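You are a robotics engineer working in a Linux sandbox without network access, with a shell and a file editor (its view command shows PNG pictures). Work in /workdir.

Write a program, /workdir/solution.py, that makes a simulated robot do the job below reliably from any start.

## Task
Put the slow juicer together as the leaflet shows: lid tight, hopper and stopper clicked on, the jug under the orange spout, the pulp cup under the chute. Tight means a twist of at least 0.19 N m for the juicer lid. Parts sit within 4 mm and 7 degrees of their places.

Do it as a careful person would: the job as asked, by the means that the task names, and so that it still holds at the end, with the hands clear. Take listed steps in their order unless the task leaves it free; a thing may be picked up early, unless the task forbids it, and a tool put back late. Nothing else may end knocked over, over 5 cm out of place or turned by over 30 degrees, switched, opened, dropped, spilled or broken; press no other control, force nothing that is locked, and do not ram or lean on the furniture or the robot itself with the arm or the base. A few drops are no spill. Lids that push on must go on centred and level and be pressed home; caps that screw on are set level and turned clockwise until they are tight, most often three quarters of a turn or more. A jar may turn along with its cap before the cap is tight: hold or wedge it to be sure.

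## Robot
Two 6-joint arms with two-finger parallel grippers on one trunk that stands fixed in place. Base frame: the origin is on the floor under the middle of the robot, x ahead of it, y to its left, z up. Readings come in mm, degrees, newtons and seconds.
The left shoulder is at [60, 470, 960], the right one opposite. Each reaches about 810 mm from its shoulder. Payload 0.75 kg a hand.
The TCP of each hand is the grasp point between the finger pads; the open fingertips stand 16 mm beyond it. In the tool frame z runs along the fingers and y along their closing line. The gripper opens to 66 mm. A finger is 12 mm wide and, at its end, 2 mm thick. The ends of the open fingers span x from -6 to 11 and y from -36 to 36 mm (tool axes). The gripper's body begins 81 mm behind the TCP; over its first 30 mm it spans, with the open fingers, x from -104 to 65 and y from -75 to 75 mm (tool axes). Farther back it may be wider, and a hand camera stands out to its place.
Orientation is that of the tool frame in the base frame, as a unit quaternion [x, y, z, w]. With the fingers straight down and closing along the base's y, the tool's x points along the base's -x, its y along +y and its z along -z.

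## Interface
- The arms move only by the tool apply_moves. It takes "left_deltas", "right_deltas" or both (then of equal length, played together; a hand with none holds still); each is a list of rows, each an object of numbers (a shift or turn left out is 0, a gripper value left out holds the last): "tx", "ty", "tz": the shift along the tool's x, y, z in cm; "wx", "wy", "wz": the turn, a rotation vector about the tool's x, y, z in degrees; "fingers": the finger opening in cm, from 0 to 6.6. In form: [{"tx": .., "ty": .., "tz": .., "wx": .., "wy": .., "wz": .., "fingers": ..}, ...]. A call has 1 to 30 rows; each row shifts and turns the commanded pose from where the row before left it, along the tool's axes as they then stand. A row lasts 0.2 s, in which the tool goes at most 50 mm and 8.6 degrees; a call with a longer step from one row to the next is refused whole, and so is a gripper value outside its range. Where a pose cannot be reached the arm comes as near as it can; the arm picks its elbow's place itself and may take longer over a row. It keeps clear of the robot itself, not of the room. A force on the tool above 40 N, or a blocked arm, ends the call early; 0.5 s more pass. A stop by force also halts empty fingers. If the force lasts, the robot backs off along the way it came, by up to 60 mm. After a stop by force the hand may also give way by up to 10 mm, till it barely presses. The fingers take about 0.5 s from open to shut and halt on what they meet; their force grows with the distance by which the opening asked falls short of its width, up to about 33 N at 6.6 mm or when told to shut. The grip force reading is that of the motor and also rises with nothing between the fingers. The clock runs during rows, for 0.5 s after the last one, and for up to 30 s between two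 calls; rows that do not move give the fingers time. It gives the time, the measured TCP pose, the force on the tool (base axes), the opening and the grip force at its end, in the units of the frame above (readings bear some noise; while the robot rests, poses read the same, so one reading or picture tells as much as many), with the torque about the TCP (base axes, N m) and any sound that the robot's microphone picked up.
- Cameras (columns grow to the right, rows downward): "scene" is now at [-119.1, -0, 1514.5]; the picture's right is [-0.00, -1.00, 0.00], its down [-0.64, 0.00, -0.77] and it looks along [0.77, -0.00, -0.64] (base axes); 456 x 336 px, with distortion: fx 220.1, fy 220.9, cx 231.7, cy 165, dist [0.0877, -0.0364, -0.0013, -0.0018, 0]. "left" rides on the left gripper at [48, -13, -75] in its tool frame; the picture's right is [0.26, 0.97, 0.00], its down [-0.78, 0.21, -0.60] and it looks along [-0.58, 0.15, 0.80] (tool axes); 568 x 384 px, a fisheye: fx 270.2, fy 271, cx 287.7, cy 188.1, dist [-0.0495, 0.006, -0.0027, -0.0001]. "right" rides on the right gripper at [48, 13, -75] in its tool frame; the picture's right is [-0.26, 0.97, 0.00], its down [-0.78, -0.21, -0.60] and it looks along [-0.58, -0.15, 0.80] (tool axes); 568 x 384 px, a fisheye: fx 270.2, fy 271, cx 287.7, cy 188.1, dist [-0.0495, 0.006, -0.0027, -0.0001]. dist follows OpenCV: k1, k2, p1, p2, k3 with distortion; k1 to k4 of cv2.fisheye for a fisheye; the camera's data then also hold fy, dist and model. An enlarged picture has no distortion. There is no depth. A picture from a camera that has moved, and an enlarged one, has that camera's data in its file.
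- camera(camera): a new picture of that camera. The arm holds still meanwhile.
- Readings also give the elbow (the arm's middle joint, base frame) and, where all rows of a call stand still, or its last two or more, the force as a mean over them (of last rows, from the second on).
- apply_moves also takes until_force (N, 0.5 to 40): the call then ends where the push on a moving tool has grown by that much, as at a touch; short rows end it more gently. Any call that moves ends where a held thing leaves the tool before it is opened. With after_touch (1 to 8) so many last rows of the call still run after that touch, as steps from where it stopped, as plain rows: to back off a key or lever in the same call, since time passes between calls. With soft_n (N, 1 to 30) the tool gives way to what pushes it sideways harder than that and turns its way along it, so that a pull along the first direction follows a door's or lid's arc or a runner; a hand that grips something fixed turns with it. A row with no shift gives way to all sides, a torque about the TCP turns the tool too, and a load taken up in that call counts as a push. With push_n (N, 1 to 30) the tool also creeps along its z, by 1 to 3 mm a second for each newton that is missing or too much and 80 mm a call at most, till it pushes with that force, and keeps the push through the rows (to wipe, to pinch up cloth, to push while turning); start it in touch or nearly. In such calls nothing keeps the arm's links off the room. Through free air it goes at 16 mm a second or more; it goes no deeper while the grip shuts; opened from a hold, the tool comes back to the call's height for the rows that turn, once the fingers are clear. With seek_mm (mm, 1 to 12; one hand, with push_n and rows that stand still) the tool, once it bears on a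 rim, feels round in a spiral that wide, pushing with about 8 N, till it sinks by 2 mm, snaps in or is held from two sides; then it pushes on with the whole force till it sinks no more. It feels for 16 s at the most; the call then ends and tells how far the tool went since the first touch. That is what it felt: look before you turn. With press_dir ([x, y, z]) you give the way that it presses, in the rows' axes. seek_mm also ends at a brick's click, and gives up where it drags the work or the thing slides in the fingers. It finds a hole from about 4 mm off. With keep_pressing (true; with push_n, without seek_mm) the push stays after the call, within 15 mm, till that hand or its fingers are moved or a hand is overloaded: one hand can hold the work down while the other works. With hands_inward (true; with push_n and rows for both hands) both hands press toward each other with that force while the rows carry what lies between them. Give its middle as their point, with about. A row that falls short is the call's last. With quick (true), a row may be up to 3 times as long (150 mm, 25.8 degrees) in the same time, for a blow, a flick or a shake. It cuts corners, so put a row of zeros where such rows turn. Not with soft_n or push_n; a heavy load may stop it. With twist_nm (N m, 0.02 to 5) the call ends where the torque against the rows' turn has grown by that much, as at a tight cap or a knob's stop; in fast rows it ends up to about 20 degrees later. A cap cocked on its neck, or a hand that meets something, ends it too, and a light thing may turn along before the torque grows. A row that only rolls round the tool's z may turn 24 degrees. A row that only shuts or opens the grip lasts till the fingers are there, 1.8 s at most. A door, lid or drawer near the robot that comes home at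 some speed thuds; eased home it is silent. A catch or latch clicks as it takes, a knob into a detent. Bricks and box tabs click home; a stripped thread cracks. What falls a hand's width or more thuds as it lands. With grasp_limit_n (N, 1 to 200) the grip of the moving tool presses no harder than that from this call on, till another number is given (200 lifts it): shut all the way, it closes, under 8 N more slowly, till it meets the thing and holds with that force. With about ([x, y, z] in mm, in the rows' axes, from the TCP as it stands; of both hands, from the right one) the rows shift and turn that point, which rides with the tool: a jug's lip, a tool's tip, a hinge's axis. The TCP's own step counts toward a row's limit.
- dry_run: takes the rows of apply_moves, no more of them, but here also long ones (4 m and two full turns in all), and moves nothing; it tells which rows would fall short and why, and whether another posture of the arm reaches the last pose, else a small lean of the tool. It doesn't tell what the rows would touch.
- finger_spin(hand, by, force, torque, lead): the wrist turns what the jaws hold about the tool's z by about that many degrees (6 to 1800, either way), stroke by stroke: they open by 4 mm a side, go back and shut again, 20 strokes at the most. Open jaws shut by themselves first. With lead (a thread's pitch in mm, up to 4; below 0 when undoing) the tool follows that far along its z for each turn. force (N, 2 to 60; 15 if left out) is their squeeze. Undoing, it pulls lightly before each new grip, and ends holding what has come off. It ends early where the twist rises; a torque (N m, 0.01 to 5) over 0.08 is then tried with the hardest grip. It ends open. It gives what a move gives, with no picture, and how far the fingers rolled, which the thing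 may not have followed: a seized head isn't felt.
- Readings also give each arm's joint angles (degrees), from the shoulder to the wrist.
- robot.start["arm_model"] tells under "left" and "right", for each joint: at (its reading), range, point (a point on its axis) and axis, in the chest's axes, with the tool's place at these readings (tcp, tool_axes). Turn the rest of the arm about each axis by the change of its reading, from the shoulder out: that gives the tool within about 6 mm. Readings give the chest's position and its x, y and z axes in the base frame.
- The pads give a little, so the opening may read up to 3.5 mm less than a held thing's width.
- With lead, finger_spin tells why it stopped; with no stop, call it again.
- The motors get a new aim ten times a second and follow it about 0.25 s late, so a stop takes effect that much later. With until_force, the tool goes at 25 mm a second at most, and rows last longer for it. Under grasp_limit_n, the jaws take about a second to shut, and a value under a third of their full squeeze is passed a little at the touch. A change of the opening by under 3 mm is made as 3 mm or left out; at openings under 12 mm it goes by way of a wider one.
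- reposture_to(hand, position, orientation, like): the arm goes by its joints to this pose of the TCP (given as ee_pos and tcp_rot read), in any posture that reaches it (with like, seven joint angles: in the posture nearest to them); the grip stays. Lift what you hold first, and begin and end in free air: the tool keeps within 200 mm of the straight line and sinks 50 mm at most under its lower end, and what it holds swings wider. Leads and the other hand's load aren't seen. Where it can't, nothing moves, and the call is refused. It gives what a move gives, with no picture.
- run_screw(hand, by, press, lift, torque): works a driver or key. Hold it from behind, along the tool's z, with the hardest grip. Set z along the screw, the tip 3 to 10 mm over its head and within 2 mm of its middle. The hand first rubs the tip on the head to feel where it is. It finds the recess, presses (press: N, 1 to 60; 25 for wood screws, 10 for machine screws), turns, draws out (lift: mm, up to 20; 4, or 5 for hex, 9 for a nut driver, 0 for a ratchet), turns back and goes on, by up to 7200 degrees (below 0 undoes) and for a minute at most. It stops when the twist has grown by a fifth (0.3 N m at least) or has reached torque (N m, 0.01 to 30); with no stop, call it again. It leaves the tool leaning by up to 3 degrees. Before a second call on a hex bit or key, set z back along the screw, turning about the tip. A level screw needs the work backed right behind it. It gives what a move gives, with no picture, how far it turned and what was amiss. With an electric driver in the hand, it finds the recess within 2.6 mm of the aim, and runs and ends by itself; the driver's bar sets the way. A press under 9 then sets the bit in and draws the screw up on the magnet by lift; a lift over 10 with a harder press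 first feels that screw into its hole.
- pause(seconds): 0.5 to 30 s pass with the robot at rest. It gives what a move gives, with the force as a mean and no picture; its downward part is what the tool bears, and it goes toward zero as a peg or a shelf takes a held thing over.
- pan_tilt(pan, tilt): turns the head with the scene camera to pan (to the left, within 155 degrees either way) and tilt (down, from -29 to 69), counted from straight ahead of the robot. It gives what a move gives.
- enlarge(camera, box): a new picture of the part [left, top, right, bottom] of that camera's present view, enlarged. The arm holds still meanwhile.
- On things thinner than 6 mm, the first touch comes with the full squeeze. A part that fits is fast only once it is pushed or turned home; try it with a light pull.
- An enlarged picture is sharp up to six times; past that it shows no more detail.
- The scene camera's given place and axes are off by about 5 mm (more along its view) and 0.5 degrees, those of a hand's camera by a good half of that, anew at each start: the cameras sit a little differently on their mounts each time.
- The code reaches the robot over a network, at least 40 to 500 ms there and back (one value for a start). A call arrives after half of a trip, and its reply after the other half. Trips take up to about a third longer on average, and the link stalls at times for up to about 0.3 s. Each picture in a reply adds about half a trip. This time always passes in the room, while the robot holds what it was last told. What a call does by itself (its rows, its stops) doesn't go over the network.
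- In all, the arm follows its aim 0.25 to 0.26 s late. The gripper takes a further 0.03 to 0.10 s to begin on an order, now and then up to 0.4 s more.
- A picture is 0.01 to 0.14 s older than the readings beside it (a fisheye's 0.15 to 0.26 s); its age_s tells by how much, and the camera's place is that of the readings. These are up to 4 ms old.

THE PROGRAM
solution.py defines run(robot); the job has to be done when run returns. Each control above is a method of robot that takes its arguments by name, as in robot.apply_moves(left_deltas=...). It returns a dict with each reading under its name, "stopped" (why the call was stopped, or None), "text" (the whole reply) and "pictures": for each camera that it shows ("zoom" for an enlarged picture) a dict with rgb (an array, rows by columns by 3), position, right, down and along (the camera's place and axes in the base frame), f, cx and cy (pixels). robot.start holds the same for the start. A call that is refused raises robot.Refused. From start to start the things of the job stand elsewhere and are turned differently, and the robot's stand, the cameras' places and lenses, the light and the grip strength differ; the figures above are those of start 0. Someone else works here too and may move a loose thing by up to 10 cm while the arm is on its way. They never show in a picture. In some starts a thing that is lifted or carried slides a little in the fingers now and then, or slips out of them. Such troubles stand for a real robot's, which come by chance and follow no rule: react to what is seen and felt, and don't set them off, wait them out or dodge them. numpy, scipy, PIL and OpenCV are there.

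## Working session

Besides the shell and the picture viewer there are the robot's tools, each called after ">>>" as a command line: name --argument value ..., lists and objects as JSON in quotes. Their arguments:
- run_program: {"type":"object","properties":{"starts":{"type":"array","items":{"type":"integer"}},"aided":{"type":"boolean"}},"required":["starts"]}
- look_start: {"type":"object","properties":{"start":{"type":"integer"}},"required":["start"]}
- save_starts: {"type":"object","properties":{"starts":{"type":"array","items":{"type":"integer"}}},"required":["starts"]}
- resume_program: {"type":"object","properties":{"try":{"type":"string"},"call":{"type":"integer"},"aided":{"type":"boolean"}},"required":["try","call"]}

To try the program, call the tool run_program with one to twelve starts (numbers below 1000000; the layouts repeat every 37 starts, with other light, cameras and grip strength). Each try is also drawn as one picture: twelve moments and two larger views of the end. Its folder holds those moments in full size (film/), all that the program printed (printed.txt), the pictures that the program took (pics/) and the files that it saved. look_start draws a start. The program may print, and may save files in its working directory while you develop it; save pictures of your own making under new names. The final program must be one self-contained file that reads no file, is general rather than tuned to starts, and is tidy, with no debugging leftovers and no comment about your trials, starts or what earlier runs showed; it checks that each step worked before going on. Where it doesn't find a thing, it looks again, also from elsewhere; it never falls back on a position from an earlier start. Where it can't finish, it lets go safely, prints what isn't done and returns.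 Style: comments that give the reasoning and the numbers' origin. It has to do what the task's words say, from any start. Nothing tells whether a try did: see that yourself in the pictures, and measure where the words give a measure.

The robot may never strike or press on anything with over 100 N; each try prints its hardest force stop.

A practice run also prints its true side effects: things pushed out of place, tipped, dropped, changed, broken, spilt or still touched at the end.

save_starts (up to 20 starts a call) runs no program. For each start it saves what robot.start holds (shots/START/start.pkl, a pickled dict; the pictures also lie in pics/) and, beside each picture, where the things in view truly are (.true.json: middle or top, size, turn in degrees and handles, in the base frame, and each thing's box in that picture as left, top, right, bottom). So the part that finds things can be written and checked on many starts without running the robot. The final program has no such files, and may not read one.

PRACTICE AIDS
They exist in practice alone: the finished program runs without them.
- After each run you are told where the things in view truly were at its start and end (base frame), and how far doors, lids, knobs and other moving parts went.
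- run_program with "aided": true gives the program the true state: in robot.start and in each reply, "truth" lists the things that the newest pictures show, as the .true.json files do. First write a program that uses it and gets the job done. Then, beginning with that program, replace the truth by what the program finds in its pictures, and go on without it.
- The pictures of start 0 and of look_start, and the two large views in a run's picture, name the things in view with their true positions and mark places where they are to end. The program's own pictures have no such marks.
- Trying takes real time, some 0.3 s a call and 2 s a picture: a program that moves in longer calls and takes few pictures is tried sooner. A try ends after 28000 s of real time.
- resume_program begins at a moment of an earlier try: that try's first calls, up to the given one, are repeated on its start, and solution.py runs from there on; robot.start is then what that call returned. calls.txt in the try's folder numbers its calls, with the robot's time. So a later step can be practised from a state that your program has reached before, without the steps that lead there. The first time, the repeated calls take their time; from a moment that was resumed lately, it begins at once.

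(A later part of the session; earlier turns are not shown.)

```bash
cd /workdir; cat src/a_geo.py src/b_parts.py
```

```text
import functools
import itertools
from dataclasses import dataclass

import cv2
import numpy as np
from scipy.spatial import ConvexHull
from scipy.spatial.transform import Rotation

# ----------------------------------------------------------------------------
# Poses: 4 x 4 matrices, mm and degrees
# ----------------------------------------------------------------------------

UP = np.array([0.0, 0.0, 1.0])


def pose(R=np.eye(3), p=(0, 0, 0)):
    M = np.eye(4)
    M[:3, :3], M[:3, 3] = R, p
    return M


def inv(M):
    return pose(M[:3, :3].T, -M[:3, :3].T @ M[:3, 3])


def hinge(axis, angle):
    """Turns about x, y or z (0, 1, 2), for one angle or an array of them."""
    a = np.radians(angle)
    M = np.zeros(np.shape(a) + (4, 4)) + np.eye(4)
    i, j = (axis + 1) % 3, (axis + 2) % 3
    M[..., i, i], M[..., i, j], M[..., j, i], M[..., j, j] = np.cos(a), -np.sin(a), np.sin(a), np.cos(a)
    return M


def rot(v):
    """Rotation matrix of a rotation vector."""
    return cv2.Rodrigues(np.radians(v))[0]


def rotvec(R):
    return Rotation.from_matrix(R).as_rotvec(degrees=True)


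def spin(angle):
    return hinge(2, angle)


def apply(M, P):
    """Points P carried by the pose M; a stack of poses gives a stack of point sets."""
    shift = M[:3, 3] if M.ndim == 2 else M[..., None, :3, 3]
    return np.asarray(P, float) @ np.swapaxes(M[..., :3, :3], -1, -2) + shift


def shifted(M, d):
    return pose(p=d) @ M


def nudged(M, twist):
    """M shifted by twist[:3] and turned about its own origin by twist[3:] (base axes)."""
    return pose(rot(twist[3:]) @ M[:3, :3], M[:3, 3] + twist[:3])


def carry(p):
    """Turns a twist about the point p into the same motion as a twist about the origin."""
    return np.block([[np.eye(3), np.radians(np.cross(np.eye(3), p))], [np.zeros((3, 3)), np.eye(3)]])


def gap(A, B):
    """The twist that takes A to B."""
    return np.r_[B[:3, 3] - A[:3, 3], rotvec(B[:3, :3] @ A[:3, :3].T)]


def norm(v):
    return np.sqrt(np.sum(np.square(v), axis=-1))


def unit(v):
    return v / np.maximum(norm(v), 1e-9)[..., None]


def lean(M):
    """Angle between a part's axis and the vertical."""
    return np.degrees(np.arccos(np.clip(M[2, 2], -1, 1)))


def yaw(M):
    return np.degrees(np.arctan2(M[1, 0] - M[0, 1], M[0, 0] + M[1, 1]))


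def wrap(angle, period=360):
    return (angle + period / 2) % period - period / 2


# ----------------------------------------------------------------------------
# Solids. Each tells the distance of points from it (for clearance and for what
# hides what) and the edges that an eye sees of it: points, the direction
# across the edge, and whether the edge is an outline or a crease.
# ----------------------------------------------------------------------------

def spaced(a, b, step):
    n = max(1, int(round(np.linalg.norm(b - a) / step)))
    return a + (b - a) * ((np.arange(n) + 0.5) / n)[:, None]


class Lathe:
    """A turned solid. The (r, z) profile runs counter-clockwise; a third value marks a crease that shows."""

    CELL, PAD = 0.5, 12

    def __init__(self, profile, at=(0, 0, 0), clear=False):
        self.rz = np.array([p[:2] for p in profile], float)
        self.creased = np.array([len(p) > 2 for p in profile])
        self.at, self.clear = np.array(at, float), clear
        d = np.roll(self.rz, -1, 0) - self.rz
        self.normal = unit(d[:, ::-1] * [1, -1])
        before = np.roll(d, 1, 0)
        self.convex = before[:, 0] * d[:, 1] - before[:, 1] * d[:, 0] > 0
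        self.low, self.high = np.array([0, self.rz[:, 1].min() - self.PAD]), self.rz.max(0) + self.PAD
        grid = np.stack(np.meshgrid(*[np.arange(a, b + 1, self.CELL) for a, b in zip(self.low, self.high)],
                                    indexing="ij"), -1)
        far, inside = np.full(grid.shape[:2], 1e9), np.zeros(grid.shape[:2], bool)
        for a, e in zip(self.rz, d):
            q = grid - a
            if a[0] > 0 or e[0] != 0:
                far = np.minimum(far, norm(q - np.clip(q @ e / (e @ e), 0, 1)[..., None] * e))
            if e[1] != 0:
                t = (q[..., 1] + 1e-6) / e[1]
                inside ^= (t >= 0) & (t < 1) & (q[..., 0] < t * e[0])
        self.table = np.where(inside, -far, far)
        r = self.rz[:, 0].max()
        self.box = self.at + np.array([[-r, -r, self.rz[:, 1].min()], [r, r, self.rz[:, 1].max()]])

    def dist(self, P):
        P = P - self.at
        r, z = np.hypot(P[..., 0], P[..., 1]), P[..., 2]
        rc, zc = np.minimum(r, self.high[0]), np.clip(z, self.low[1], self.high[1])
        i, j = (rc / self.CELL + 0.5).astype(int), ((zc - self.low[1]) / self.CELL + 0.5).astype(int)
        return self.table[i, j] + np.hypot(r - rc, z - zc)

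    def skin(self, step):
        rings = [ring(r, z, step)[0] for a, b in zip(self.rz, np.roll(self.rz, -1, 0))
                 for r, z in np.vstack([a, spaced(a, b, step)[1:]]) if r > 0]
        return np.vstack(rings) + self.at

    def edges(self, eye, step):
        eye, out = eye - self.at, []
        for i, (r, z) in enumerate(self.rz):
            na, nb = self.normal[i - 1], self.normal[i]
            if r > 0 and (self.convex[i] or self.creased[i]):
                X, radial = ring(r, z, step)
                view = eye - X
                flat = np.sum(view * radial, 1)
                fa, fb = na[0] * flat + na[1] * view[:, 2] > 0, nb[0] * flat + nb[1] * view[:, 2] > 0
                outline = (fa != fb) & self.convex[i]
                keep = outline | (self.creased[i] & (fa & fb | self.clear))
                N = unit(np.cross(np.cross(UP, radial), view))
                N *= np.sign(np.sum(N * ((na + nb)[0] * radial + (na + nb)[1] * UP), 1))[:, None]
                out.append((X[keep], N[keep], outline[keep]))
            if nb[0] > 0.05:
                cos = (nb[0] * r - nb[1] * (eye[2] - z)) / (nb[0] * np.hypot(*eye[:2]) + 1e-9)
                if abs(cos) < 1:
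                    rz = spaced(self.rz[i], self.rz[(i + 1) % len(self.rz)], step)
                    for a in np.arctan2(eye[1], eye[0]) + np.arccos(cos) * np.array([-1, 1]):
                        axes = np.array([[np.cos(a), np.sin(a), 0], UP])
                        out.append((rz @ axes, np.tile(nb @ axes, (len(rz), 1)), np.ones(len(rz), bool)))
        X, N, outline = map(np.concatenate, zip(*out))
        return X + self.at, N, outline


def ring(r, z, step):
    a = np.linspace(0, 2 * np.pi, max(8, int(2 * np.pi * r / step)), endpoint=False)
    radial = np.c_[np.cos(a), np.sin(a), 0 * a]
    return radial * r + z * UP, radial


class Hull:
    """A convex solid round some corners, grown by a rounding radius."""

    clear = False

    def __init__(self, corners, radius=0.0, creases=False):
        self.corners, self.radius, self.creases = np.array(corners, float), radius, creases
        hull = ConvexHull(self.corners)
        self.planes = np.unique(hull.equations.round(6), axis=0)
        self.lines = [(self.corners[np.intersect1d(hull.simplices[f], hull.simplices[g])],
                       hull.equations[f, :3], hull.equations[g, :3])
                      for f in range(len(hull.simplices)) for g in hull.neighbors[f]
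                      if f < g and hull.equations[f, :3] @ hull.equations[g, :3] < 0.9999]
        self.box = np.array([self.corners.min(0) - radius, self.corners.max(0) + radius])

    def dist(self, P):
        return (P @ self.planes[:, :3].T + self.planes[:, 3]).max(-1) - self.radius

    def skin(self, step):
        points = [np.vstack([ends, spaced(*ends, step)]) + self.radius * unit(na + nb) for ends, na, nb in self.lines]
        grid = np.array(list(itertools.product(*[spaced(a[None], b[None], step)[:, 0] for a, b in self.box.T])))
        depth = grid @ self.planes[:, :3].T + self.planes[:, 3] - self.radius
        onto_faces = grid - depth.max(1)[:, None] * self.planes[depth.argmax(1), :3]
        return np.vstack(points + [onto_faces[(np.abs(depth.max(1)) < step * 0.6) & (self.dist(onto_faces) < 0.1)]])

    def edges(self, eye, step):
        out = []
        for (a, b), na, nb in self.lines:
            facing = int(na @ (eye - a) > 0) + int(nb @ (eye - a) > 0)
            if facing == 1 or (facing == 2 and self.creases):
                X = spaced(a, b, step)
                N = unit(np.cross(b - a, eye - a))
                N = N * np.sign(N @ (na + nb))
                out.append((X + self.radius * (N if facing == 1 else unit(na + nb)), np.tile(N, (len(X), 1)),
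                            np.full(len(X), facing == 1)))
        return tuple(map(np.concatenate, zip(*out))) if out else (np.zeros((0, 3)), np.zeros((0, 3)), np.zeros(0, bool))


def block(xs, ys, zs, radius=0.0, creases=False):
    return Hull(list(itertools.product(*[(a + radius, b - radius) for a, b in (xs, ys, zs)])), radius, creases)


class Wire:
    """A round rod along a path."""

    clear = False

    def __init__(self, path, radius):
        self.path, self.radius = np.array(path, float), radius
        self.box = np.array([self.path.min(0) - radius, self.path.max(0) + radius])

    def dist(self, P):
        d = 1e9
        for a, b in zip(self.path, self.path[1:]):
            q, e = P - a, b - a
            d = np.minimum(d, norm(q - np.clip(q @ e / (e @ e), 0, 1)[..., None] * e))
        return d - self.radius

    def skin(self, step):
        middle = np.vstack([spaced(a, b, step) for a, b in zip(self.path, self.path[1:])])
        return np.vstack([middle + self.radius * d for d in np.vstack([np.eye(3), -np.eye(3)])])

    def edges(self, eye, step):
        out = []
        for a, b in zip(self.path, self.path[1:]):
            X = spaced(a, b, step)
            N = np.tile(unit(np.cross(b - a, eye - a)), (len(X), 1))
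            out += [(X + s * self.radius * N, s * N, np.ones(len(X), bool)) for s in (-1, 1)]
        return tuple(map(np.concatenate, zip(*out)))


class Shape:
    """A rigid thing made of solids."""

    def __init__(self, *solids):
        self.solids, self.skins = solids, {}
        boxes = np.vstack([s.box for s in solids])
        self.box = np.array([boxes.min(0), boxes.max(0)])
        self.middle, self.reach = self.box.mean(0), norm(self.box[1] - self.box[0]) / 2

    def dist(self, P):
        return np.min([s.dist(P) for s in self.solids], 0)

    def skin(self, step):
        """Points on the surface, about one to each cube of this size."""
        if step not in self.skins:
            P = np.vstack([s.skin(step) for s in self.solids])
            P = P[np.argsort(-norm(P - self.middle))]
            self.skins[step] = P[np.unique(np.round(P / step), axis=0, return_index=True)[1]]
        return self.skins[step]

    def edges(self, eye, step):
        found = [s.edges(eye, step) for s in self.solids]
        which = np.concatenate([np.full(len(f[0]), k) for k, f in enumerate(found)])
        return (*map(np.concatenate, zip(*found)), which)

    def hides(self, P, eye, grow=-0.4, which=None):
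        """Which points lie behind this shape (grown by so many mm), seen from the eye.

        For the shape's own edges, `which` names the solid of each: a convex one cannot hide its own.
        """
        hidden = np.zeros(len(P), bool)
        ray = eye - P
        length = norm(ray)
        ray = ray / length[:, None] + 1e-12
        for index, solid in enumerate(self.solids):
            if solid.clear:
                continue
            t = (solid.box[:, None] + max(grow, 0) * np.array([-1, 1])[:, None, None] - P) / ray
            t0, t1 = np.maximum(t.min(0).max(1), 0), np.minimum(t.max(0).min(1), length)
            k = np.nonzero((t0 < t1) & ~hidden & ((which != index) | isinstance(solid, Lathe)))[0]
            if len(k) == 0:
                continue
            if isinstance(solid, Hull):
                rate = ray[k] @ solid.planes[:, :3].T
                cut = (solid.radius + grow - solid.planes[:, 3] - P[k] @ solid.planes[:, :3].T) / rate
                hidden[k] = (np.maximum(np.where(rate < 0, cut, 0).max(1), t0[k])
                             < np.minimum(np.where(rate > 0, cut, 1e9).min(1), t1[k]))
                continue
            t = t0[k]
            while len(k):  # step along the rays by the free distance, 1.5 mm at least
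                d = solid.dist(P[k] + t[:, None] * ray[k]) - grow
                hidden[k[d < 0]] = True
                t = t + np.maximum(d, 1.5)
                go_on = (d >= 0) & (t < t1[k])
                k, t = k[go_on], t[go_on]
        return hidden


# ----------------------------------------------------------------------------
# Pictures
# ----------------------------------------------------------------------------

class View:
    """A picture with its lens and its camera's pose."""

    def __init__(self, picture):
        self.lens = picture
        axes = np.array([picture["right"], picture["down"], picture["along"]]).T
        self.pose = pose(Rotation.from_matrix(axes).as_matrix(), picture["position"])
        rgb = cv2.GaussianBlur(np.asarray(picture["rgb"], np.float32), (0, 0), 0.8)
        self.size = np.array(rgb.shape[1::-1])
        # Logarithms make an edge equally strong in any light; the offset keeps the grain of dark pixels small.
        r, g, b = np.log(rgb + 25).transpose(2, 0, 1)
        self.tones = np.dstack([(r + g + b) / 3, 1.5 * (b - r), 2.5 * (g - (r + b) / 2)])
        corner = norm(np.maximum([picture["cx"], picture["cy"]], self.size - [picture["cx"], picture["cy"]]))
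        self.half_angle = 1.15 if picture.get("model") == "fisheye" else np.arctan(corner / picture["f"])
        self.camera, self.on_camera, self.maps = None, None, {}

    def mount(self, camera, given):
        """Ties the view to a camera's body; `given` is where the robot reckoned that camera to be."""
        self.camera, self.on_camera = camera, inv(given) @ self.pose
        return self

    def follow(self):
        """Takes the pose that is now believed of the camera."""
        self.pose = self.camera.pose @ self.on_camera

    def project(self, P):
        x, y, z = np.moveaxis(apply(inv(self.pose), P), -1, 0)
        lens = self.lens
        if lens.get("model") == "fisheye":
            r = np.hypot(x, y)
            angle = np.arctan2(r, z)
            scale = angle * np.polyval([*lens["dist"][::-1], 1], angle ** 2) / np.maximum(r, 1e-9)
            x, y = x * scale, y * scale
        else:
            z = np.maximum(z, 1e-3)
            x, y = x / z, y / z
            if "dist" in lens:
                k1, k2, p1, p2, k3 = lens["dist"]
                r2 = np.minimum(x * x + y * y, 2.5)
                scale = np.polyval([k3, k2, k1, 1], r2)
                x, y = (x * scale + 2 * p1 * x * y + p2 * (r2 + 2 * x * x),
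                        y * scale + 2 * p2 * x * y + p1 * (r2 + 2 * y * y))
        return np.stack([lens["f"] * x + lens["cx"], lens.get("fy", lens["f"]) * y + lens["cy"]], -1)

    def shows(self, uv, margin=3):
        inside = np.all((uv > margin) & (uv < self.size - 1 - margin), -1)
        if self.lens.get("model") == "fisheye":  # the lens's round image ends about 280 px from its middle
            inside &= norm(uv - [self.lens["cx"], self.lens["cy"]]) < 272 - margin
        return inside

    def sample(self, uv, image=None):
        flat = uv.reshape(-1, uv.shape[-2], 2).astype(np.float32)
        out = cv2.remap(self.tones if image is None else image, flat, None, cv2.INTER_LINEAR,
                        borderMode=cv2.BORDER_REPLICATE)
        return out.reshape(*uv.shape[:-1], -1)

    def across(self, X, N):
        """Pixels of edge points, the unit direction across the edge, and pixels per mm along it."""
        uv = self.project(X)
        g = (self.project(X + 0.2 * N) - uv) / 0.2
        return uv, unit(g), norm(g)

    def strength(self, uv, d, reach):
        """How strong an edge lies at each half pixel within reach across the given ones."""
        s = np.arange(-reach - 1, reach + 1.25, 0.5)
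        line = uv[:, None] + s[:, None] * d[:, None]
        side = 1.5 * (d[:, ::-1] * [1, -1])[:, None]
        a, b, c = self.sample(line - side), self.sample(line), self.sample(line + side)
        mean = (a + b + c) / 3
        slope = (mean[:, 2:] - mean[:, :-2])
        # What changes along the edge is texture or an edge that crosses this one.
        return s[1:-1], np.maximum(norm(slope) - 0.6 * norm(c - a)[:, 1:-1] / 3, 0), slope

    def match(self, X, N, reach):
        """For each edge point of a model: how many mm along N the picture has that edge, and how surely."""
        uv, d, scale = self.across(X, N)
        s, power, _ = self.strength(uv, d, reach)
        peak = (power[:, 1:-1] >= power[:, :-2]) & (power[:, 1:-1] > power[:, 2:])
        merit = np.where(peak, power[:, 1:-1] / (power[:, 1:-1] + 0.08), 0) * np.exp(-(s[1:-1] / reach) ** 2)
        row, k = np.arange(len(X)), merit.argmax(1) + 1
        a, b, c = power[row, k - 1], power[row, k], power[row, k + 1]
        px = s[k] + 0.25 * (a - c) / np.minimum(a - 2 * b + c, -1e-6)
        sure = np.where(merit.max(1) > 0, b ** 2 / (b ** 2 + 0.035 ** 2), 0)
        return np.clip(px, -reach, reach) / scale, scale, sure

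    def edge_maps(self, slack):
        """Per direction (8 over half a turn): how near each pixel is to an edge, less the clutter around it."""
        gx, gy = (cv2.Sobel(self.tones, cv2.CV_32F, *o, scale=1 / 8) for o in ((1, 0), (0, 1)))
        xx, xy, yy = (gx * gx).sum(2), (gx * gy).sum(2), (gy * gy).sum(2)
        maps = []
        for a in np.arange(8) * np.pi / 8:
            c, s = np.float32(np.cos(a)), np.float32(np.sin(a))
            on = np.maximum(c * c * xx + 2 * c * s * xy + s * s * yy, 0)
            power = np.maximum(np.sqrt(on) - 2 * np.sqrt(np.maximum(xx + yy - on, 0)), 0) ** 2
            power = cv2.dilate(power / (power + 0.04 ** 2), np.ones((2 * (slack // 2) + 1,) * 2))
            maps.append(cv2.GaussianBlur(power, (0, 0), 0.6 * slack) - 0.7 * cv2.blur(power, (8 * slack + 9,) * 2))
        return np.array(maps)

    def agreement(self, uv, d, slack):
        """Mean of the edge maps at pixels uv (..., n, 2), whose edges face the directions d (n, 2)."""
        if slack not in self.maps:
            self.maps[slack] = self.edge_maps(slack)
        bins = np.round(np.arctan2(d[..., 1], d[..., 0]) * 8 / np.pi).astype(int) % 8
        u, v = (np.clip(uv[..., k] + 0.5, 0, self.size[k] - 1).astype(int) for k in (0, 1))
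        return self.maps[slack][bins, v, u].mean(-1)
from src.a_geo import *
# ----------------------------------------------------------------------------
# The things. Each has its origin under the middle of its foot, z up its axis and
# x, y as the robot's when it is turned as the leaflet shows. The sizes were
# measured by fitting these outlines to close-up pictures (good to about 0.3 mm).
# ----------------------------------------------------------------------------

C = "crease"
TABLE = 745  # the height of the table's top


def post(azimuth, half_width):
    return Hull(apply(spin(azimuth), block((51.2, 54.2), (-half_width, half_width), (7.5, 50)).corners))


SHAPES = {
    "board": Shape(block((-170, 170), (-400, 400), (0, 12), 1.5, creases=True)),
    "motor": Shape(Lathe([(0, 0), (64, 0), (67.8, 4), (68.1, 14, C), (62, 117, C), (61.8, 123), (61, 124.2), (0, 124.2)]),
                   block((-14.7, 14.7), (-14.7, 14.7), (122, 134.4), 2.5),
                   Lathe([(0, 130), (6, 130), (6, 157.3), (2.8, 162, C), (0, 162)])),
    "cup": Shape(Lathe([(0, 0), (31, 0), (32.9, 1.3), (35.9, 100, C), (33.9, 100, C), (30.8, 3), (0, 3)])),
    "jug": Shape(Lathe([(0, 0), (36.7, 0, C), (40.1, 92, C), (37.9, 92, C), (34.5, 3), (0, 3)], clear=True),
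                 Wire([(-41, 0, 76.4), (-57.3, 0, 76), (-62, 0, 73.5), (-65.3, 0, 67.2), (-64.7, 0, 34.3),
                       (-62.2, 0, 27.2), (-56.7, 0, 22.8), (-39, 0, 21)], 5)),
    "sieve": Shape(Lathe([(0, 0), (15, 0), (26.5, 8.8), (34, 20.5), (42.3, 20.5), (42.3, 29.7, C), (32.4, 29.9, C),
                          (32.4, 20.5, C), (25.5, 9.5), (14.5, 1.5), (0, 1.5)])),
    "bowl": Shape(Lathe([(16, 0), (59.6, 0, C), (60.1, 78, C), (56.4, 78, C), (56.6, 6), (16, 6)], clear=True),
                  Lathe([(59.8, 60), (61.1, 60), (61.1, 63.2), (59.8, 63.2)]),
                  block((-15.4, 15.4), (59.6, 103.5), (0.4, 23.2), 2.5),
                  block((-7.7, 7.7), (-95.8, -59.5), (0.2, 15.4), 2),
                  Lathe([(6.8, 0), (11.1, 0), (11.2, 21.5, C), (6.8, 21.8, C)], at=(0, -105, 0))),
    "stopper": Shape(Lathe([(0, 0), (4.5, 0), (6.3, 2), (6.3, 11.5), (12, 11.5), (12, 25.8), (10.6, 28, C), (0, 28)])),
    "cage": Shape(Lathe([(50.4, 50), (54.8, 50.3), (54.8, 61.8, C), (50.3, 62, C)]),
                  Lathe([(50.4, 0), (54.5, 0), (54.6, 7.5, C), (50.3, 7.9, C)]),
                  post(-45, 4), post(135, 4), post(45, 3.5), post(-135, 3.5)),
    "strainer": Shape(Lathe([(33.1, 0), (35.8, 0), (36.7, 7.3), (47, 57), (48, 63.3), (54.5, 63.3), (54.5, 68),
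                             (45.8, 68, C), (44.4, 55.5), (34.5, 7.3)])),
    "auger": Shape(Lathe([(0, 0), (29.5, 0), (31.4, 20), (26.3, 39.7), (19.3, 51.2), (8.3, 60), (8.4, 72.6),
                          (7, 75, C), (0, 75)])),
    "lid": Shape(Lathe([(61.5, 0), (64.1, 0), (64.3, 14.4), (62.5, 16.6, C), (27.5, 16.6), (24.3, 18.5, C), (24.2, 74, C),
                        (20.5, 74, C), (20.5, 13), (61.5, 13)])),
    "hopper": Shape(Lathe([(25, 0), (29.2, 0), (29.3, 13.1), (33.2, 15), (47.1, 37.8), (47.2, 50, C), (43.9, 50, C),
                           (44, 39), (30.5, 16.9, C), (21.3, 16.9, C), (21.3, 14), (25, 14)])),
    "pusher": Shape(Lathe([(0, 0), (17.5, 0), (19.6, 2), (19.4, 52), (26.7, 52), (26.9, 56.3, C), (12.6, 59.8, C),
                           (12, 92), (14.9, 94.8), (12.9, 101, C), (0, 101)])),
}


def finger_shape(side):
    """One finger in the tool frame, with y counted from the middle of its tip's inner face."""
    def slices(*rows):
        return Hull([(x, side * y, z) for z, xs, ys in rows for x in xs for y in ys])

    return Shape(slices((16, (-1.2, 8.4), (0.1, 1.6)), (-38, (-20, 19.2), (5.1, 25.2))),
                 slices((-34, (-19, 19), (4.7, 24)), (-47, (-24, 27), (5, 27)), (-58, (-24, 27), (5, 27)),
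                        (-60, (-17, 18), (3, 27)), (-82, (-17, 18), (3, 27))))


FINGERS = {side: finger_shape(side) for side in (1, -1)}
# The rail, the wrist, the housing on the tool's -x side and the hand camera on its +x side.
HAND = Shape(block((-26, 26), (-76, 76), (-113, -81)), block((-32, 32), (-32, 32), (-225, -100)),
             block((-104, -26), (-26, 26), (-142, -81)), block((26, 66), (-28, 28), (-102, -72)))

# The leaflet stands behind the board; this is the room kept free for it, in the board's frame.
LEAFLET = Shape(block((250, 420), (-260, 300), (0, 290)))


@dataclass
class Part:
    """How a part is held and where it belongs."""

    base: str        # the thing that it goes onto or beside
    seat: tuple      # where its foot belongs, in the frame of that thing
    lead: float      # how far it goes down from the first rim that it must pass
    radius: float    # it is pinched by its wall at this radius (0: it is taken round its middle) ...
    height: float    # ... and height,
    width: float     # where it is this thick
    taper: float = 0.0   # and leans outward by so many degrees
    period: float = 0.0  # after how many degrees it looks the same again (0: it is round)
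    drop: float = 0.0    # how far it is let fall where the fingers cannot follow it


# In the leaflet's order. The places of the cup and the jug are scaled from its view from above.
PARTS = {
    "cup": Part("motor", (0, 110, 0), 10, 34.6, 88, 2, taper=1.8),
    "jug": Part("motor", (0, -114, 0), 10, 38.7, 80, 2.2, taper=2.1, period=360),
    "sieve": Part("jug", (0, 0, 71.5), 21, 37.4, 26, 10),
    "bowl": Part("motor", (0, 0, 125), 38, 58.3, 69, 3.7, period=360),
    "stopper": Part("bowl", (0, -105, 10.3), 12, 0, 21, 24),
    "cage": Part("bowl", (0, 0, 8), 70, 52.6, 58, 4.5, period=180, drop=21),
    "strainer": Part("bowl", (0, 0, 8), 70, 50.2, 66, 8.7, drop=12),
    "auger": Part("bowl", (0, 0, 10.2), 68, 0, 68, 16.7),
    "lid": Part("bowl", (0, 0, 64), 22, 0, 50, 48.5),
    "hopper": Part("lid", (0, 0, 60), 14, 45.6, 44, 3.3),
    "pusher": Part("hopper", (0, 0, -35), 85, 0, 92, 29.8),
}
```

```bash
cd /workdir; cat src/c_arm.py src/d_eyes.py
```

```text
from src.b_parts import *
# ----------------------------------------------------------------------------
# What is believed. The errors of the arms and the cameras and the places of the
# things share one covariance, so that every picture improves all of them.
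# ----------------------------------------------------------------------------

def six(mm, degrees):
    return np.repeat([mm, degrees], 3).astype(float)


class Belief:
    def __init__(self):
        self.x, self.cov = np.zeros(0), np.zeros((0, 0))

    def add(self, sd):
        slot = slice(len(self.x), len(self.x) + len(sd))
        self.x, self.cov = np.pad(self.x, (0, len(sd))), np.pad(self.cov, (0, len(sd)))
        self.loosen(slot, sd)
        return slot

    def loosen(self, slot, sd, keep=1.0):
        """Lets these values drift by sd; only the share `keep` of what was known of them stays."""
        self.x[slot] *= keep
        self.cov[slot] *= keep
        self.cov[:, slot] *= keep
        self.cov[slot, slot] += np.diag(np.square(sd))

    def tell(self, rows, miss, sd):
        """Takes in that rows @ x is `miss` more than believed, give or take sd."""
        gain = self.cov @ rows.T @ np.linalg.inv(rows @ self.cov @ rows.T + np.diag(np.square(sd)))
        self.x, self.cov = self.x + gain @ miss, self.cov - gain @ rows @ self.cov


class Body:
    """A thing, a finger or a camera. It stands in the room or rides on an arm (its parent)."""

    def __init__(self, belief, name, shape=None):
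        self.belief, self.name, self.shape = belief, name, shape
        self.slot = belief.add(np.zeros(6))
        self.parent = self.local = None
        self.support = 0.0  # the share of its edges that the last look at it confirmed

    def put(self, M, sd, parent=None):
        self.parent, self.local = parent, inv(parent.pose) @ M if parent else M
        self.belief.loosen(self.slot, sd, keep=0)

    def shake(self, sd, about):
        """Allows that it has shifted and turned about a point (in its parent's frame) by sd."""
        A = carry(about - self.relative[:3, 3]) * sd
        self.belief.cov[self.slot, self.slot] += A @ A.T

    @property
    def known(self):
        return self.local is not None

    @property
    def relative(self):
        return nudged(self.local, self.belief.x[self.slot])

    @property
    def pose(self):
        return self.parent.pose @ self.relative if self.parent else self.relative

    def motion(self):
        """How the believed values move this body: 6 rows, a twist about the origin."""
        rows = self.parent.motion() if self.parent else np.zeros((6, len(self.belief.x)))
        R = self.parent.pose[:3, :3] if self.parent else np.eye(3)
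        rows[:, self.slot] = carry(self.pose[:3, 3]) @ np.kron(np.eye(2), R)
        return rows


# ----------------------------------------------------------------------------
# The arms. Angles used here: the arm's azimuth, the upper arm from the vertical,
# the elbow from straight, and the wrist's roll, pitch and roll.
# ----------------------------------------------------------------------------

AXES = np.s_[np.arange(6), :3, [2, 1, 1, 2, 1, 2]]  # picks each joint's axis from the stack of their frames


class Trouble(Exception):
    """A step did not go as planned."""


class Arm:
    # Inside the joints' ranges, and away from the straight elbow and wrist, where the arm is hard to steer.
    LOW, HIGH = np.array([-165, -70, 18, -135, 10, -168]), np.array([165, 76, 158, 135, 119, 168])
    # Friction holds each joint this far short of its aim (measured by moving to and fro in small steps).
    DRAG = np.array([0.17, 0.95, 0.45, 0.27, 0.32, 0.22])
    # N m for each degree that a joint is kept from its aim (measured by pressing a fingertip on the board).
    STIFFNESS = np.array([2.0, 4.3, 4.5, 1.0, 2.3, 0.6])
    # Play in the gears, which the readings do not show (the scatter left when the hand camera checks them).
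    PLAY = np.array([0.12, 0.15, 0.2, 0.3, 0.3, 0.3])

    def __init__(self, robot, side, belief):
        self.robot, self.side, self.belief = robot, side, belief
        model = robot.start["arm_model"][side]
        joints = np.array([*model["point"], model["tcp"]]) + robot.start["chest position"]
        self.shoulder = joints[1]
        self.links = norm(joints[[3, 5, 7]] - joints[[1, 3, 5]])
        q = self.angles(pose(np.transpose(model["tool_axes"]), joints[7]))[0]
        self.sense = np.sign(np.sum(np.delete(model["axis"], 2, 0) * np.array(self.frames(q))[AXES], 1))
        self.zero = q - self.sense * np.delete(model["at"], 2)
        # The true tool is off the read one by an offset in each joint, the play, and a shift and lean of the whole.
        self.offset, self.play = belief.add([1, 1.5, 1.5, 2.5, 3, 2.5]), belief.add(self.PLAY)
        self.stand = belief.add([10, 6, 6, 0.4, 0.7, 0.2])
        self.fingers = {s: Body(belief, "finger", FINGERS[s]) for s in FINGERS}
        self.camera, self.held = Body(belief, side), None
        self.read(robot.start)
        self.aim, self.bias, self.drag = self.q.copy(), np.zeros(6), self.DRAG.copy()
        self.lag_cov = np.array([np.diag([0.3, 0.2 * d]) ** 2 for d in self.DRAG])
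        self.camera.parent = self
        self.camera.local = inv(self.tool(self.q)) @ View(robot.start["pictures"][side]).pose
        belief.loosen(self.camera.slot, six(3, 0.3))

    def read(self, reply):
        # The angles are read to 0.1 degree, which is 1 mm at the tool; the TCP's reading is ten times finer.
        q, tcp = self.sense * np.delete(reply[self.side + "_joint angles"], 2) + self.zero, reply[self.side + "_ee_pos"]
        levers = (self.tool(q + 0.01 * np.eye(6)) - self.tool(q))[:, :3, 3].T / 0.01
        self.q = q + levers.T @ np.linalg.solve(levers @ levers.T + 4 * np.eye(3), tcp - self.tool(q)[:3, 3])
        self.opening = reply[self.side + "_finger_gap"]
        self.force = np.array(reply[self.side + "_wrist_force"])
        for s, finger in self.fingers.items():
            finger.parent, finger.local = self, pose(p=(0, s * self.opening / 2, 0))

    def frames(self, q):
        """The frame after each joint, and the tool's."""
        q, M, out = np.asarray(q, float), pose(p=self.shoulder), []
        for k, (axis, length) in enumerate(zip((2, 1, 1, 2, 1, 2), (0, *self.links[:2], 0, 0, self.links[2]))):
            out.append(M @ hinge(axis, q[..., k]))
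            M = out[-1] @ pose(p=length * UP)
        return out + [M]

    def tool(self, q):
        return self.frames(q)[-1]

    def angles(self, H):
        """The angles that put the tool at H (or at a stack of poses), elbow up, and whether it gets there."""
        upper, fore, hand = self.links
        w = H[..., :3, 3] - hand * H[..., :3, 2] - self.shoulder
        cos = (norm(w) ** 2 - upper ** 2 - fore ** 2) / (2 * upper * fore)
        elbow = np.arccos(np.clip(cos, -1, 1))
        rise = np.arctan2(norm(w[..., :2]), w[..., 2]) - np.arctan2(fore * np.sin(elbow), upper + fore * np.cos(elbow))
        q = np.degrees([np.arctan2(w[..., 1], w[..., 0]), rise, elbow])
        W = hinge(1, -q[1] - q[2]) @ spin(-q[0]) @ H
        wrist = np.degrees([np.arctan2(W[..., 1, 2], W[..., 0, 2]), np.arccos(np.clip(W[..., 2, 2], -1, 1)),
                            np.arctan2(W[..., 2, 1], -W[..., 2, 0])])
        q = np.moveaxis(np.concatenate([q, wrist]), 0, -1)
        return q, np.all((q > self.LOW) & (q < self.HIGH), -1)

    def errors(self):
        x, base = self.belief.x, pose(p=self.shoulder)
        return x[self.offset] + x[self.play], nudged(base, x[self.stand]) @ inv(base)

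    def true(self, q):
        """Where the tool is believed to be when the arm reads q."""
        joints, stand = self.errors()
        return stand @ self.tool(q + joints)

    def reading_for(self, H):
        """What the arm has to read for the tool truly to be at H, and whether it gets there."""
        joints, stand = self.errors()
        q = self.angles(inv(stand) @ H)[0]
        return q - joints, np.all((q - joints > self.LOW) & (q - joints < self.HIGH), -1) & (q[..., 2] > 5)

    @property
    def pose(self):
        return self.true(self.q)

    def jacobian(self):
        """The twist about the origin that one degree of each joint gives."""
        joints, stand = self.errors()
        frames = stand @ np.array(self.frames(self.q + joints)[:6])
        axes = frames[AXES]
        return np.c_[np.radians(np.cross(frames[:, :3, 3], axes)), axes].T

    def motion(self):
        rows = np.zeros((6, len(self.belief.x)))
        rows[:, self.offset] = rows[:, self.play] = self.jacobian()
        rows[:, self.stand] = carry(self.shoulder)
        return rows

    def lag(self, q, way):
        """Reading less aim for joints that last moved in the given ways. The shoulder sags with the reach."""
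        reach = norm(self.tool(q)[:2, 3] - self.shoulder[:2])
        return np.array([0, 0.0011 * reach, 0.05, 0, 0.15, 0]) + self.bias - way * self.drag

    def learn_lag(self, way, moved):
        """After a free move, the joints that were driven tell how they sag and how large their friction is."""
        miss = self.q - self.aim - self.lag(self.q, way)
        for j in np.nonzero(way)[0]:
            row, cov = np.array([1, -way[j]]), self.lag_cov[j] + np.diag([0.1 + 0.004 * moved[j], 0.005]) ** 2
            gain = cov @ row / (row @ cov @ row + 0.15 ** 2)
            self.bias[j] += gain[0] * miss[j]
            self.drag[j] = np.clip(self.drag[j] + gain[1] * miss[j], 0.6 * self.DRAG[j], 2 * self.DRAG[j])
            self.lag_cov[j] = cov - np.outer(gain, row @ cov)

    def send(self, rows, **options):
        """One call of apply_moves. Tells why it ended early, if it did."""
        before = self.q
        self.reply = self.robot.apply_moves(**{self.side + "_deltas": rows}, **options)
        self.read(self.reply)
        keep = 0.98 * np.exp(-np.abs(self.q - before).max() / 40)
        self.belief.loosen(self.play, self.PLAY * np.sqrt(1 - keep ** 2), keep)
        cut = self.reply["stopped"] or ("out of reach" if "out of reach" in self.reply["text"] else None)
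        if cut:  # the robot now aims at the pose that it reads
            self.aim = self.q.copy()
        return cut

    def run(self, path, pace=30, touching=False, **options):
        """Moves so that the arm reads the angles of the path in turn, at `pace` mm a row.

        Every joint is aimed past its goal by its lag. One that has no way to go is left as it sticks.
        """
        aims, last, since, driven = [self.aim], self.q, self.q, np.zeros(6)
        for goal in path:
            way = np.where(np.abs(goal - since) > 0.08, np.sign(goal - since), 0)
            driven, since = np.where(way != 0, way, driven), np.where(way != 0, goal, since)
            count = int(stride(self.tool(last), self.tool(goal)) / pace) + 1
            for q in np.linspace(last, goal, count + 1)[1:]:
                aims.append(np.where(way != 0, q - self.lag(q, way), aims[-1]))
            last = goal
        poses = [self.tool(aims[0])]
        for a, b in zip(aims, aims[1:]):  # a row may go 50 mm
            poses += list(self.tool(np.linspace(a, b, int(stride(self.tool(a), self.tool(b)) / 44) + 2)[1:]))
        rows = [row_between(A, B) for A, B in zip(poses, poses[1:])] + [{"tx": 0}]  # at rest before a picture
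        before, self.aim = self.q, aims[-1].copy()
        for k in range(0, len(rows), 30):
            cut = self.send(rows[k:k + 30], **options)
            if cut:
                return cut
        if not touching:
            self.learn_lag(driven, np.abs(self.q - before))
        return None

    def line(self, *goals, step=12):
        """The readings along straight lines through these true poses."""
        A, path = self.pose, []
        for B in goals:
            count = int(stride(A, B) / step) + 1
            path += [nudged(A, gap(A, B) * k / count) for k in range(1, count + 1)]
            A = B
        q, fine = self.reading_for(np.array(path))
        if not fine[-1] or np.abs(np.diff(np.vstack([self.q, q]), axis=0)).max() > 40:
            raise Trouble(f"the {self.side} hand cannot reach")
        return q

    def miss(self, H, point):
        """The twist, about a point that rides on the tool, that would take the tool to H."""
        twist = gap(self.pose, H)
        twist[:3] = apply(H, point) - apply(self.pose, point)
        return twist

    def steer(self, H, point, free):
        """The readings for a short step toward H by the free joints alone. The point's place on the level counts most."""
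        slack = np.array([0.3, 0.3, 2, 1.5, 1.5, 1.5])
        J = carry(-apply(self.pose, point)) @ self.jacobian()[:, free] / slack[:, None]
        step = np.zeros(6)
        step[free] = np.linalg.solve(J.T @ J + np.eye(len(free)) / 4 ** 2, J.T @ (self.miss(H, point) / slack))
        return self.q + step

    def press(self, H, point, force):
        """Aims past H by what each joint gives under a force (base axes) at a point that rides on the tool.

        A plain step downward would push mostly along the fingers, where the arm is stiffest, and shove the work aside.
        """
        levers = (carry(-apply(H, point)) @ self.jacobian())[:3]
        return self.run([self.reading_for(H)[0] + np.degrees(force @ levers) / 1000 / self.STIFFNESS], 5, touching=True)

    def grip(self, opening, rows=2, **options):
        return self.send([{"fingers": opening / 10}] + [{"tx": 0}] * rows, **options)

    def limbs(self):
        """Upper arm and forearm, as far as they hide things or are in the way."""
        joints, stand = self.errors()
        frames = self.frames(self.q + joints)
        return Shape(Wire(apply(stand, [frames[k][:3, 3] for k in (1, 2, 4)]), 42))


def stride(A, B):
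    """The size of a step in mm; a degree counts 5.5 mm, about as in the limits of a row."""
    twist = gap(A, B)
    return max(norm(twist[:3]), 5.5 * norm(twist[3:]))


def row_between(A, B):
    step = inv(A) @ B
    return dict(zip(("tx", "ty", "tz", "wx", "wy", "wz"), map(float, [*step[:3, 3] / 10, *rotvec(step[:3, :3])])))
from src.c_arm import *
# ----------------------------------------------------------------------------
# Looking: the believed edges of everything in view are drawn onto the picture's.
# ----------------------------------------------------------------------------

def visible_edges(view, shape, M, screens=(), spacing=4.5):
    """Points and across-directions (in the shape's frame) of the edges that the view should show of a shape at M."""
    eye, middle = view.pose[:3, 3], apply(M, shape.middle)
    local_eye, scale = apply(inv(M), eye), view.lens["f"] / max(norm(middle - eye), 60)
    none = np.zeros((0, 3)), np.zeros((0, 3))
    off_axis = np.arccos(np.clip(unit(middle - eye) @ view.pose[:3, 2], -1, 1))
    if off_axis - np.arcsin(min(1, shape.reach / norm(middle - eye))) > view.half_angle:
        return none
    X, N, outline, which = shape.edges(local_eye, np.clip(spacing / scale, 1, 9))
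    keep = np.nonzero(view.shows(view.project(apply(M, X))))[0]
    keep = keep[~shape.hides((X + 0.3 * N * outline[:, None])[keep], local_eye, which=which[keep])]
    for screen, S, grow in screens:
        if len(keep):
            keep = keep[~screen.hides(apply(inv(S) @ M, X[keep]), apply(inv(S), eye), grow)]
    return (X[keep], N[keep]) if len(keep) > 5 else none


def pixel_rates(view, X, about):
    """Pixels of the points X, and how a twist about a point moves them: (6, n, 2)."""
    uv = view.project(X)
    steps = [np.eye(3)[k] + 0 * X for k in range(3)] + [np.radians(np.cross(np.eye(3)[k], X - about)) for k in range(3)]
    return uv, np.array([view.project(X + step) - uv for step in steps])


class Eyes:
    def __init__(self, robot, belief, arms, things):
        self.robot, self.belief, self.arms, self.things = robot, belief, arms, things
        self.head = Body(belief, "scene")
        self.wide = {arm.side: View(robot.start["pictures"][arm.side]) for arm in arms}
        for arm in arms:
            self.wide[arm.side].mount(arm.camera, self.wide[arm.side].pose)
        self.dice = np.random.default_rng(0)

    def aim_head(self, tilt):
        self.robot.pan_tilt(pan=0, tilt=tilt)
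        self.head.put(self.picture(self.head).pose, six(9, 0.6))

    def picture(self, camera):
        view = View(self.robot.camera(camera=camera.name)["pictures"][camera.name])
        self.wide[camera.name] = view.mount(camera, view.pose)
        return view

    def zoom(self, camera, point, field):
        """An enlarged picture, about `field` mm wide round a point."""
        wide, arm = self.wide[camera.name], camera.parent
        wide.follow()
        width = np.clip(field * wide.lens["f"] / norm(point - wide.pose[:3, 3]), wide.size[0] / 6, wide.size[0] / 2)
        half = width / 2 * (np.ones(2) if arm else wide.size / wide.size[0])
        uv = np.clip(wide.project(point), half, wide.size - half)
        reply = self.robot.enlarge(camera=camera.name, box=[float(b) for b in (*(uv - half), *(uv + half))])
        return View(reply["pictures"]["zoom"]).mount(camera, arm.tool(arm.q) @ camera.local if arm else camera.local)

    def panorama(self):
        """All of the table that the arms reach in one picture, pieced together from enlarged ones."""
        def matrix(lens):
            return (np.array([[lens["f"], 0, lens["cx"]], [0, lens["f"], lens["cy"]], [0, 0, 1]])
                    @ [lens["right"], lens["down"], lens["along"]])

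        lens = {key: self.wide["scene"].lens[key] for key in ("position", "right", "down", "along")}
        lens.update(f=800, cx=700, cy=340)
        total = np.zeros((540, 1400, 4), np.float32)
        for x, y in itertools.product((370, 680), (-540, -180, 180, 540)):
            tile = self.zoom(self.head, np.array([x, y, TABLE + 40]), 520)
            fade = np.outer(*[np.hanning(n) for n in tile.size[::-1]])[..., None]  # a seam would look like an edge
            total += cv2.warpPerspective(np.float32(np.dstack([tile.lens["rgb"] * fade, fade])),
                                         matrix(lens) @ np.linalg.inv(matrix(tile.lens)), total.shape[1::-1])
        lens["rgb"] = total[..., :3] / np.maximum(total[..., 3:], 1e-9)
        return View(lens).mount(self.head, self.head.local)

    def screens(self, view, but=None):
        """All that may hide something in this view, each with the margin that its edges are given."""
        out = [(b.shape, b.pose, -0.4 if b.name == "board" else 1.5) for b in self.things.values() if b.known and b is not but]
        for arm in self.arms:
            out += [(f.shape, f.pose, 1.5) for f in arm.fingers.values() if f is not but]
            if view.camera is not arm.camera:
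                out += [(HAND, arm.pose, 3), (arm.limbs(), np.eye(4), 5)]
        return out

    def sights(self, views):
        out = []
        for view in views:
            view.follow()
            for body in [f for arm in self.arms for f in arm.fingers.values()] + [b for b in self.things.values() if b.known]:
                # Only the wedge of a finger is modelled closely enough to measure by, and not at an enlarged close-up.
                if body.name == "finger" and body.parent is view.camera.parent and "dist" not in view.lens:
                    continue
                X, N = visible_edges(view, body.shape, body.pose, self.screens(view, body))
                keep = X[:, 2] > -30 if body.name == "finger" else slice(None)
                if len(X[keep]):
                    out.append((view, body, X[keep], N[keep]))
        return out

    def leeway(self, group):
        """How far these sights of one view may be off together: rows and spread of their twist, and the sd in pixels."""
        view, lead = max(group, key=lambda s: len(s[2]))[:2]
        view.follow()
        about = apply(lead.pose, lead.shape.middle)
        rows = carry(-about) @ (lead.motion() - view.camera.motion())
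        value, axes = np.linalg.eigh(rows @ self.belief.cov @ rows.T)
        spread = axes * np.sqrt(np.maximum(value, 0))
        X = np.vstack([apply(b.pose, X) for _, b, X, _ in group])
        N = np.vstack([N @ b.pose[:3, :3].T for _, b, _, N in group])
        X, N = X[::len(X) // 350 + 1], N[::len(X) // 350 + 1]
        d = view.across(X, N)[1]
        sd = np.median(norm(np.einsum("knc,nc,kj->nj", pixel_rates(view, X, about)[1], d, spread)))
        return X, d, about, rows, spread, sd

    def home_in(self, view, sights):
        """Tries guesses drawn from the belief, so that the fine fit starts within a few pixels of the edges.

        Things that can only be off together are tried together, and those with the most edges first.
        """
        mine, variance = sorted((s for s in sights if s[0] is view), key=lambda s: -len(s[2])), np.diag(self.belief.cov)
        own = [s for s in mine if s[1].name == "finger" and s[1].parent is view.camera.parent]
        hands = [[s for s in mine if s[1].parent is arm] for arm in self.arms if arm is not view.camera.parent]
        firm = [s for s in mine if s[1].parent not in self.arms and np.all(variance[s[1].slot][:5] < [150, 150, 150, 1, 1])]
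        for group in [own, firm, *hands] + [[s] for s in mine if s[1].name != "finger"]:
            points = sum(len(s[2]) for s in group)
            if points < 25:
                continue
            X, d, about, rows, spread, sd = self.leeway(group)
            if sd < 2.5 or (group is not own and points < 8 * sd and all(s[1].name == "finger" for s in group)):
                continue
            centre = np.zeros(6)
            for count, share in ((int(np.clip(100 * sd ** 2, 1000, 6000)), 1.4), (600, 0.3), (300, 0.1)):
                twist = spread @ centre
                uv, rates = pixel_rates(view, about + twist[:3] + (X - about) @ rot(twist[3:]).T, about + twist[:3])
                draws = np.vstack([np.zeros(6), share * self.dice.standard_normal((count, 6))])
                shifts = ((draws @ spread.T) @ rates.reshape(6, -1)).reshape(len(draws), -1, 2)
                score = view.agreement(uv + shifts, d, 4 if sd * share > 4 else 2)
                centre = centre + draws[np.argmax(score - 0.004 * norm(centre + draws) ** 2)]
            self.belief.tell(rows, spread @ centre, six(0.7, 0.3))

    def register(self, *views):
        """Updates the belief by these pictures. Tells, for each thing they should show, how many edge points it had."""
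        belief = self.belief
        prior, cov = belief.x.copy(), belief.cov.copy()
        sights = self.sights(views)
        for view in views:
            self.home_in(view, sights)
        vague = {sight[:2] for sight in sights if self.leeway([sight])[-1] > 4}
        belief.cov, doubted = cov, set()
        for reach in (8, 6, 5, 4, 3, 3, 2.5):
            if reach in (8, 4):
                sights = [sight for sight in self.sights(views) if sight[:2] not in vague]
            H, g, hits = np.zeros(cov.shape), np.zeros(len(cov)), {}
            for view, body, X, N in sights:
                view.follow()
                M = body.pose
                about = apply(M, X.mean(0))
                info, pull, hit = edge_pull(view, apply(M, X), N @ M[:3, :3].T, about, reach)
                hits.setdefault(body, []).append(hit)
                if body not in doubted:
                    # However many points agree, the shapes and the lens are only this good.
                    slop = six(1.5, 0.3) if body.name == "board" else six(0.15, 0.15)
                    damp = np.linalg.inv(np.eye(6) + info @ np.diag(slop ** 2))
                    rows = carry(-about) @ (body.motion() - view.camera.motion())
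                    H, g = H + rows.T @ damp @ info @ rows, g + rows.T @ damp @ pull
            hits = {body: np.concatenate(h) for body, h in hits.items()}
            if reach <= 4:
                doubted = {body for body, h in hits.items() if h.mean() < FAINT}
            inverse = np.linalg.inv(np.eye(len(cov)) + H @ cov)
            belief.x = prior + cov @ inverse @ (g + H @ (belief.x - prior))
        belief.cov = (cov @ inverse + (cov @ inverse).T) / 2
        for body, h in hits.items():
            body.support = h.mean()
        return {body: len(h) for body, h in hits.items()}


FAINT = 0.25  # a thing with fewer of its edges confirmed is not where it is believed to be


def edge_pull(view, X, N, about, reach):
    """Normal equations for the twist about a point that lays these edges on the picture's, and which are met."""
    miss, scale, sure = view.match(X, N, reach)
    weight = sure / (1 + (miss * scale / (0.35 * reach)) ** 2) ** 2 / ((0.7 / scale) ** 2 + 0.2 ** 2) / 3
    J = np.c_[N, np.radians(np.cross(X - about, N))]
    return J.T @ (J * weight[:, None]), J.T @ (weight * miss), sure * (np.abs(miss) < 0.3 + 1 / scale)
```

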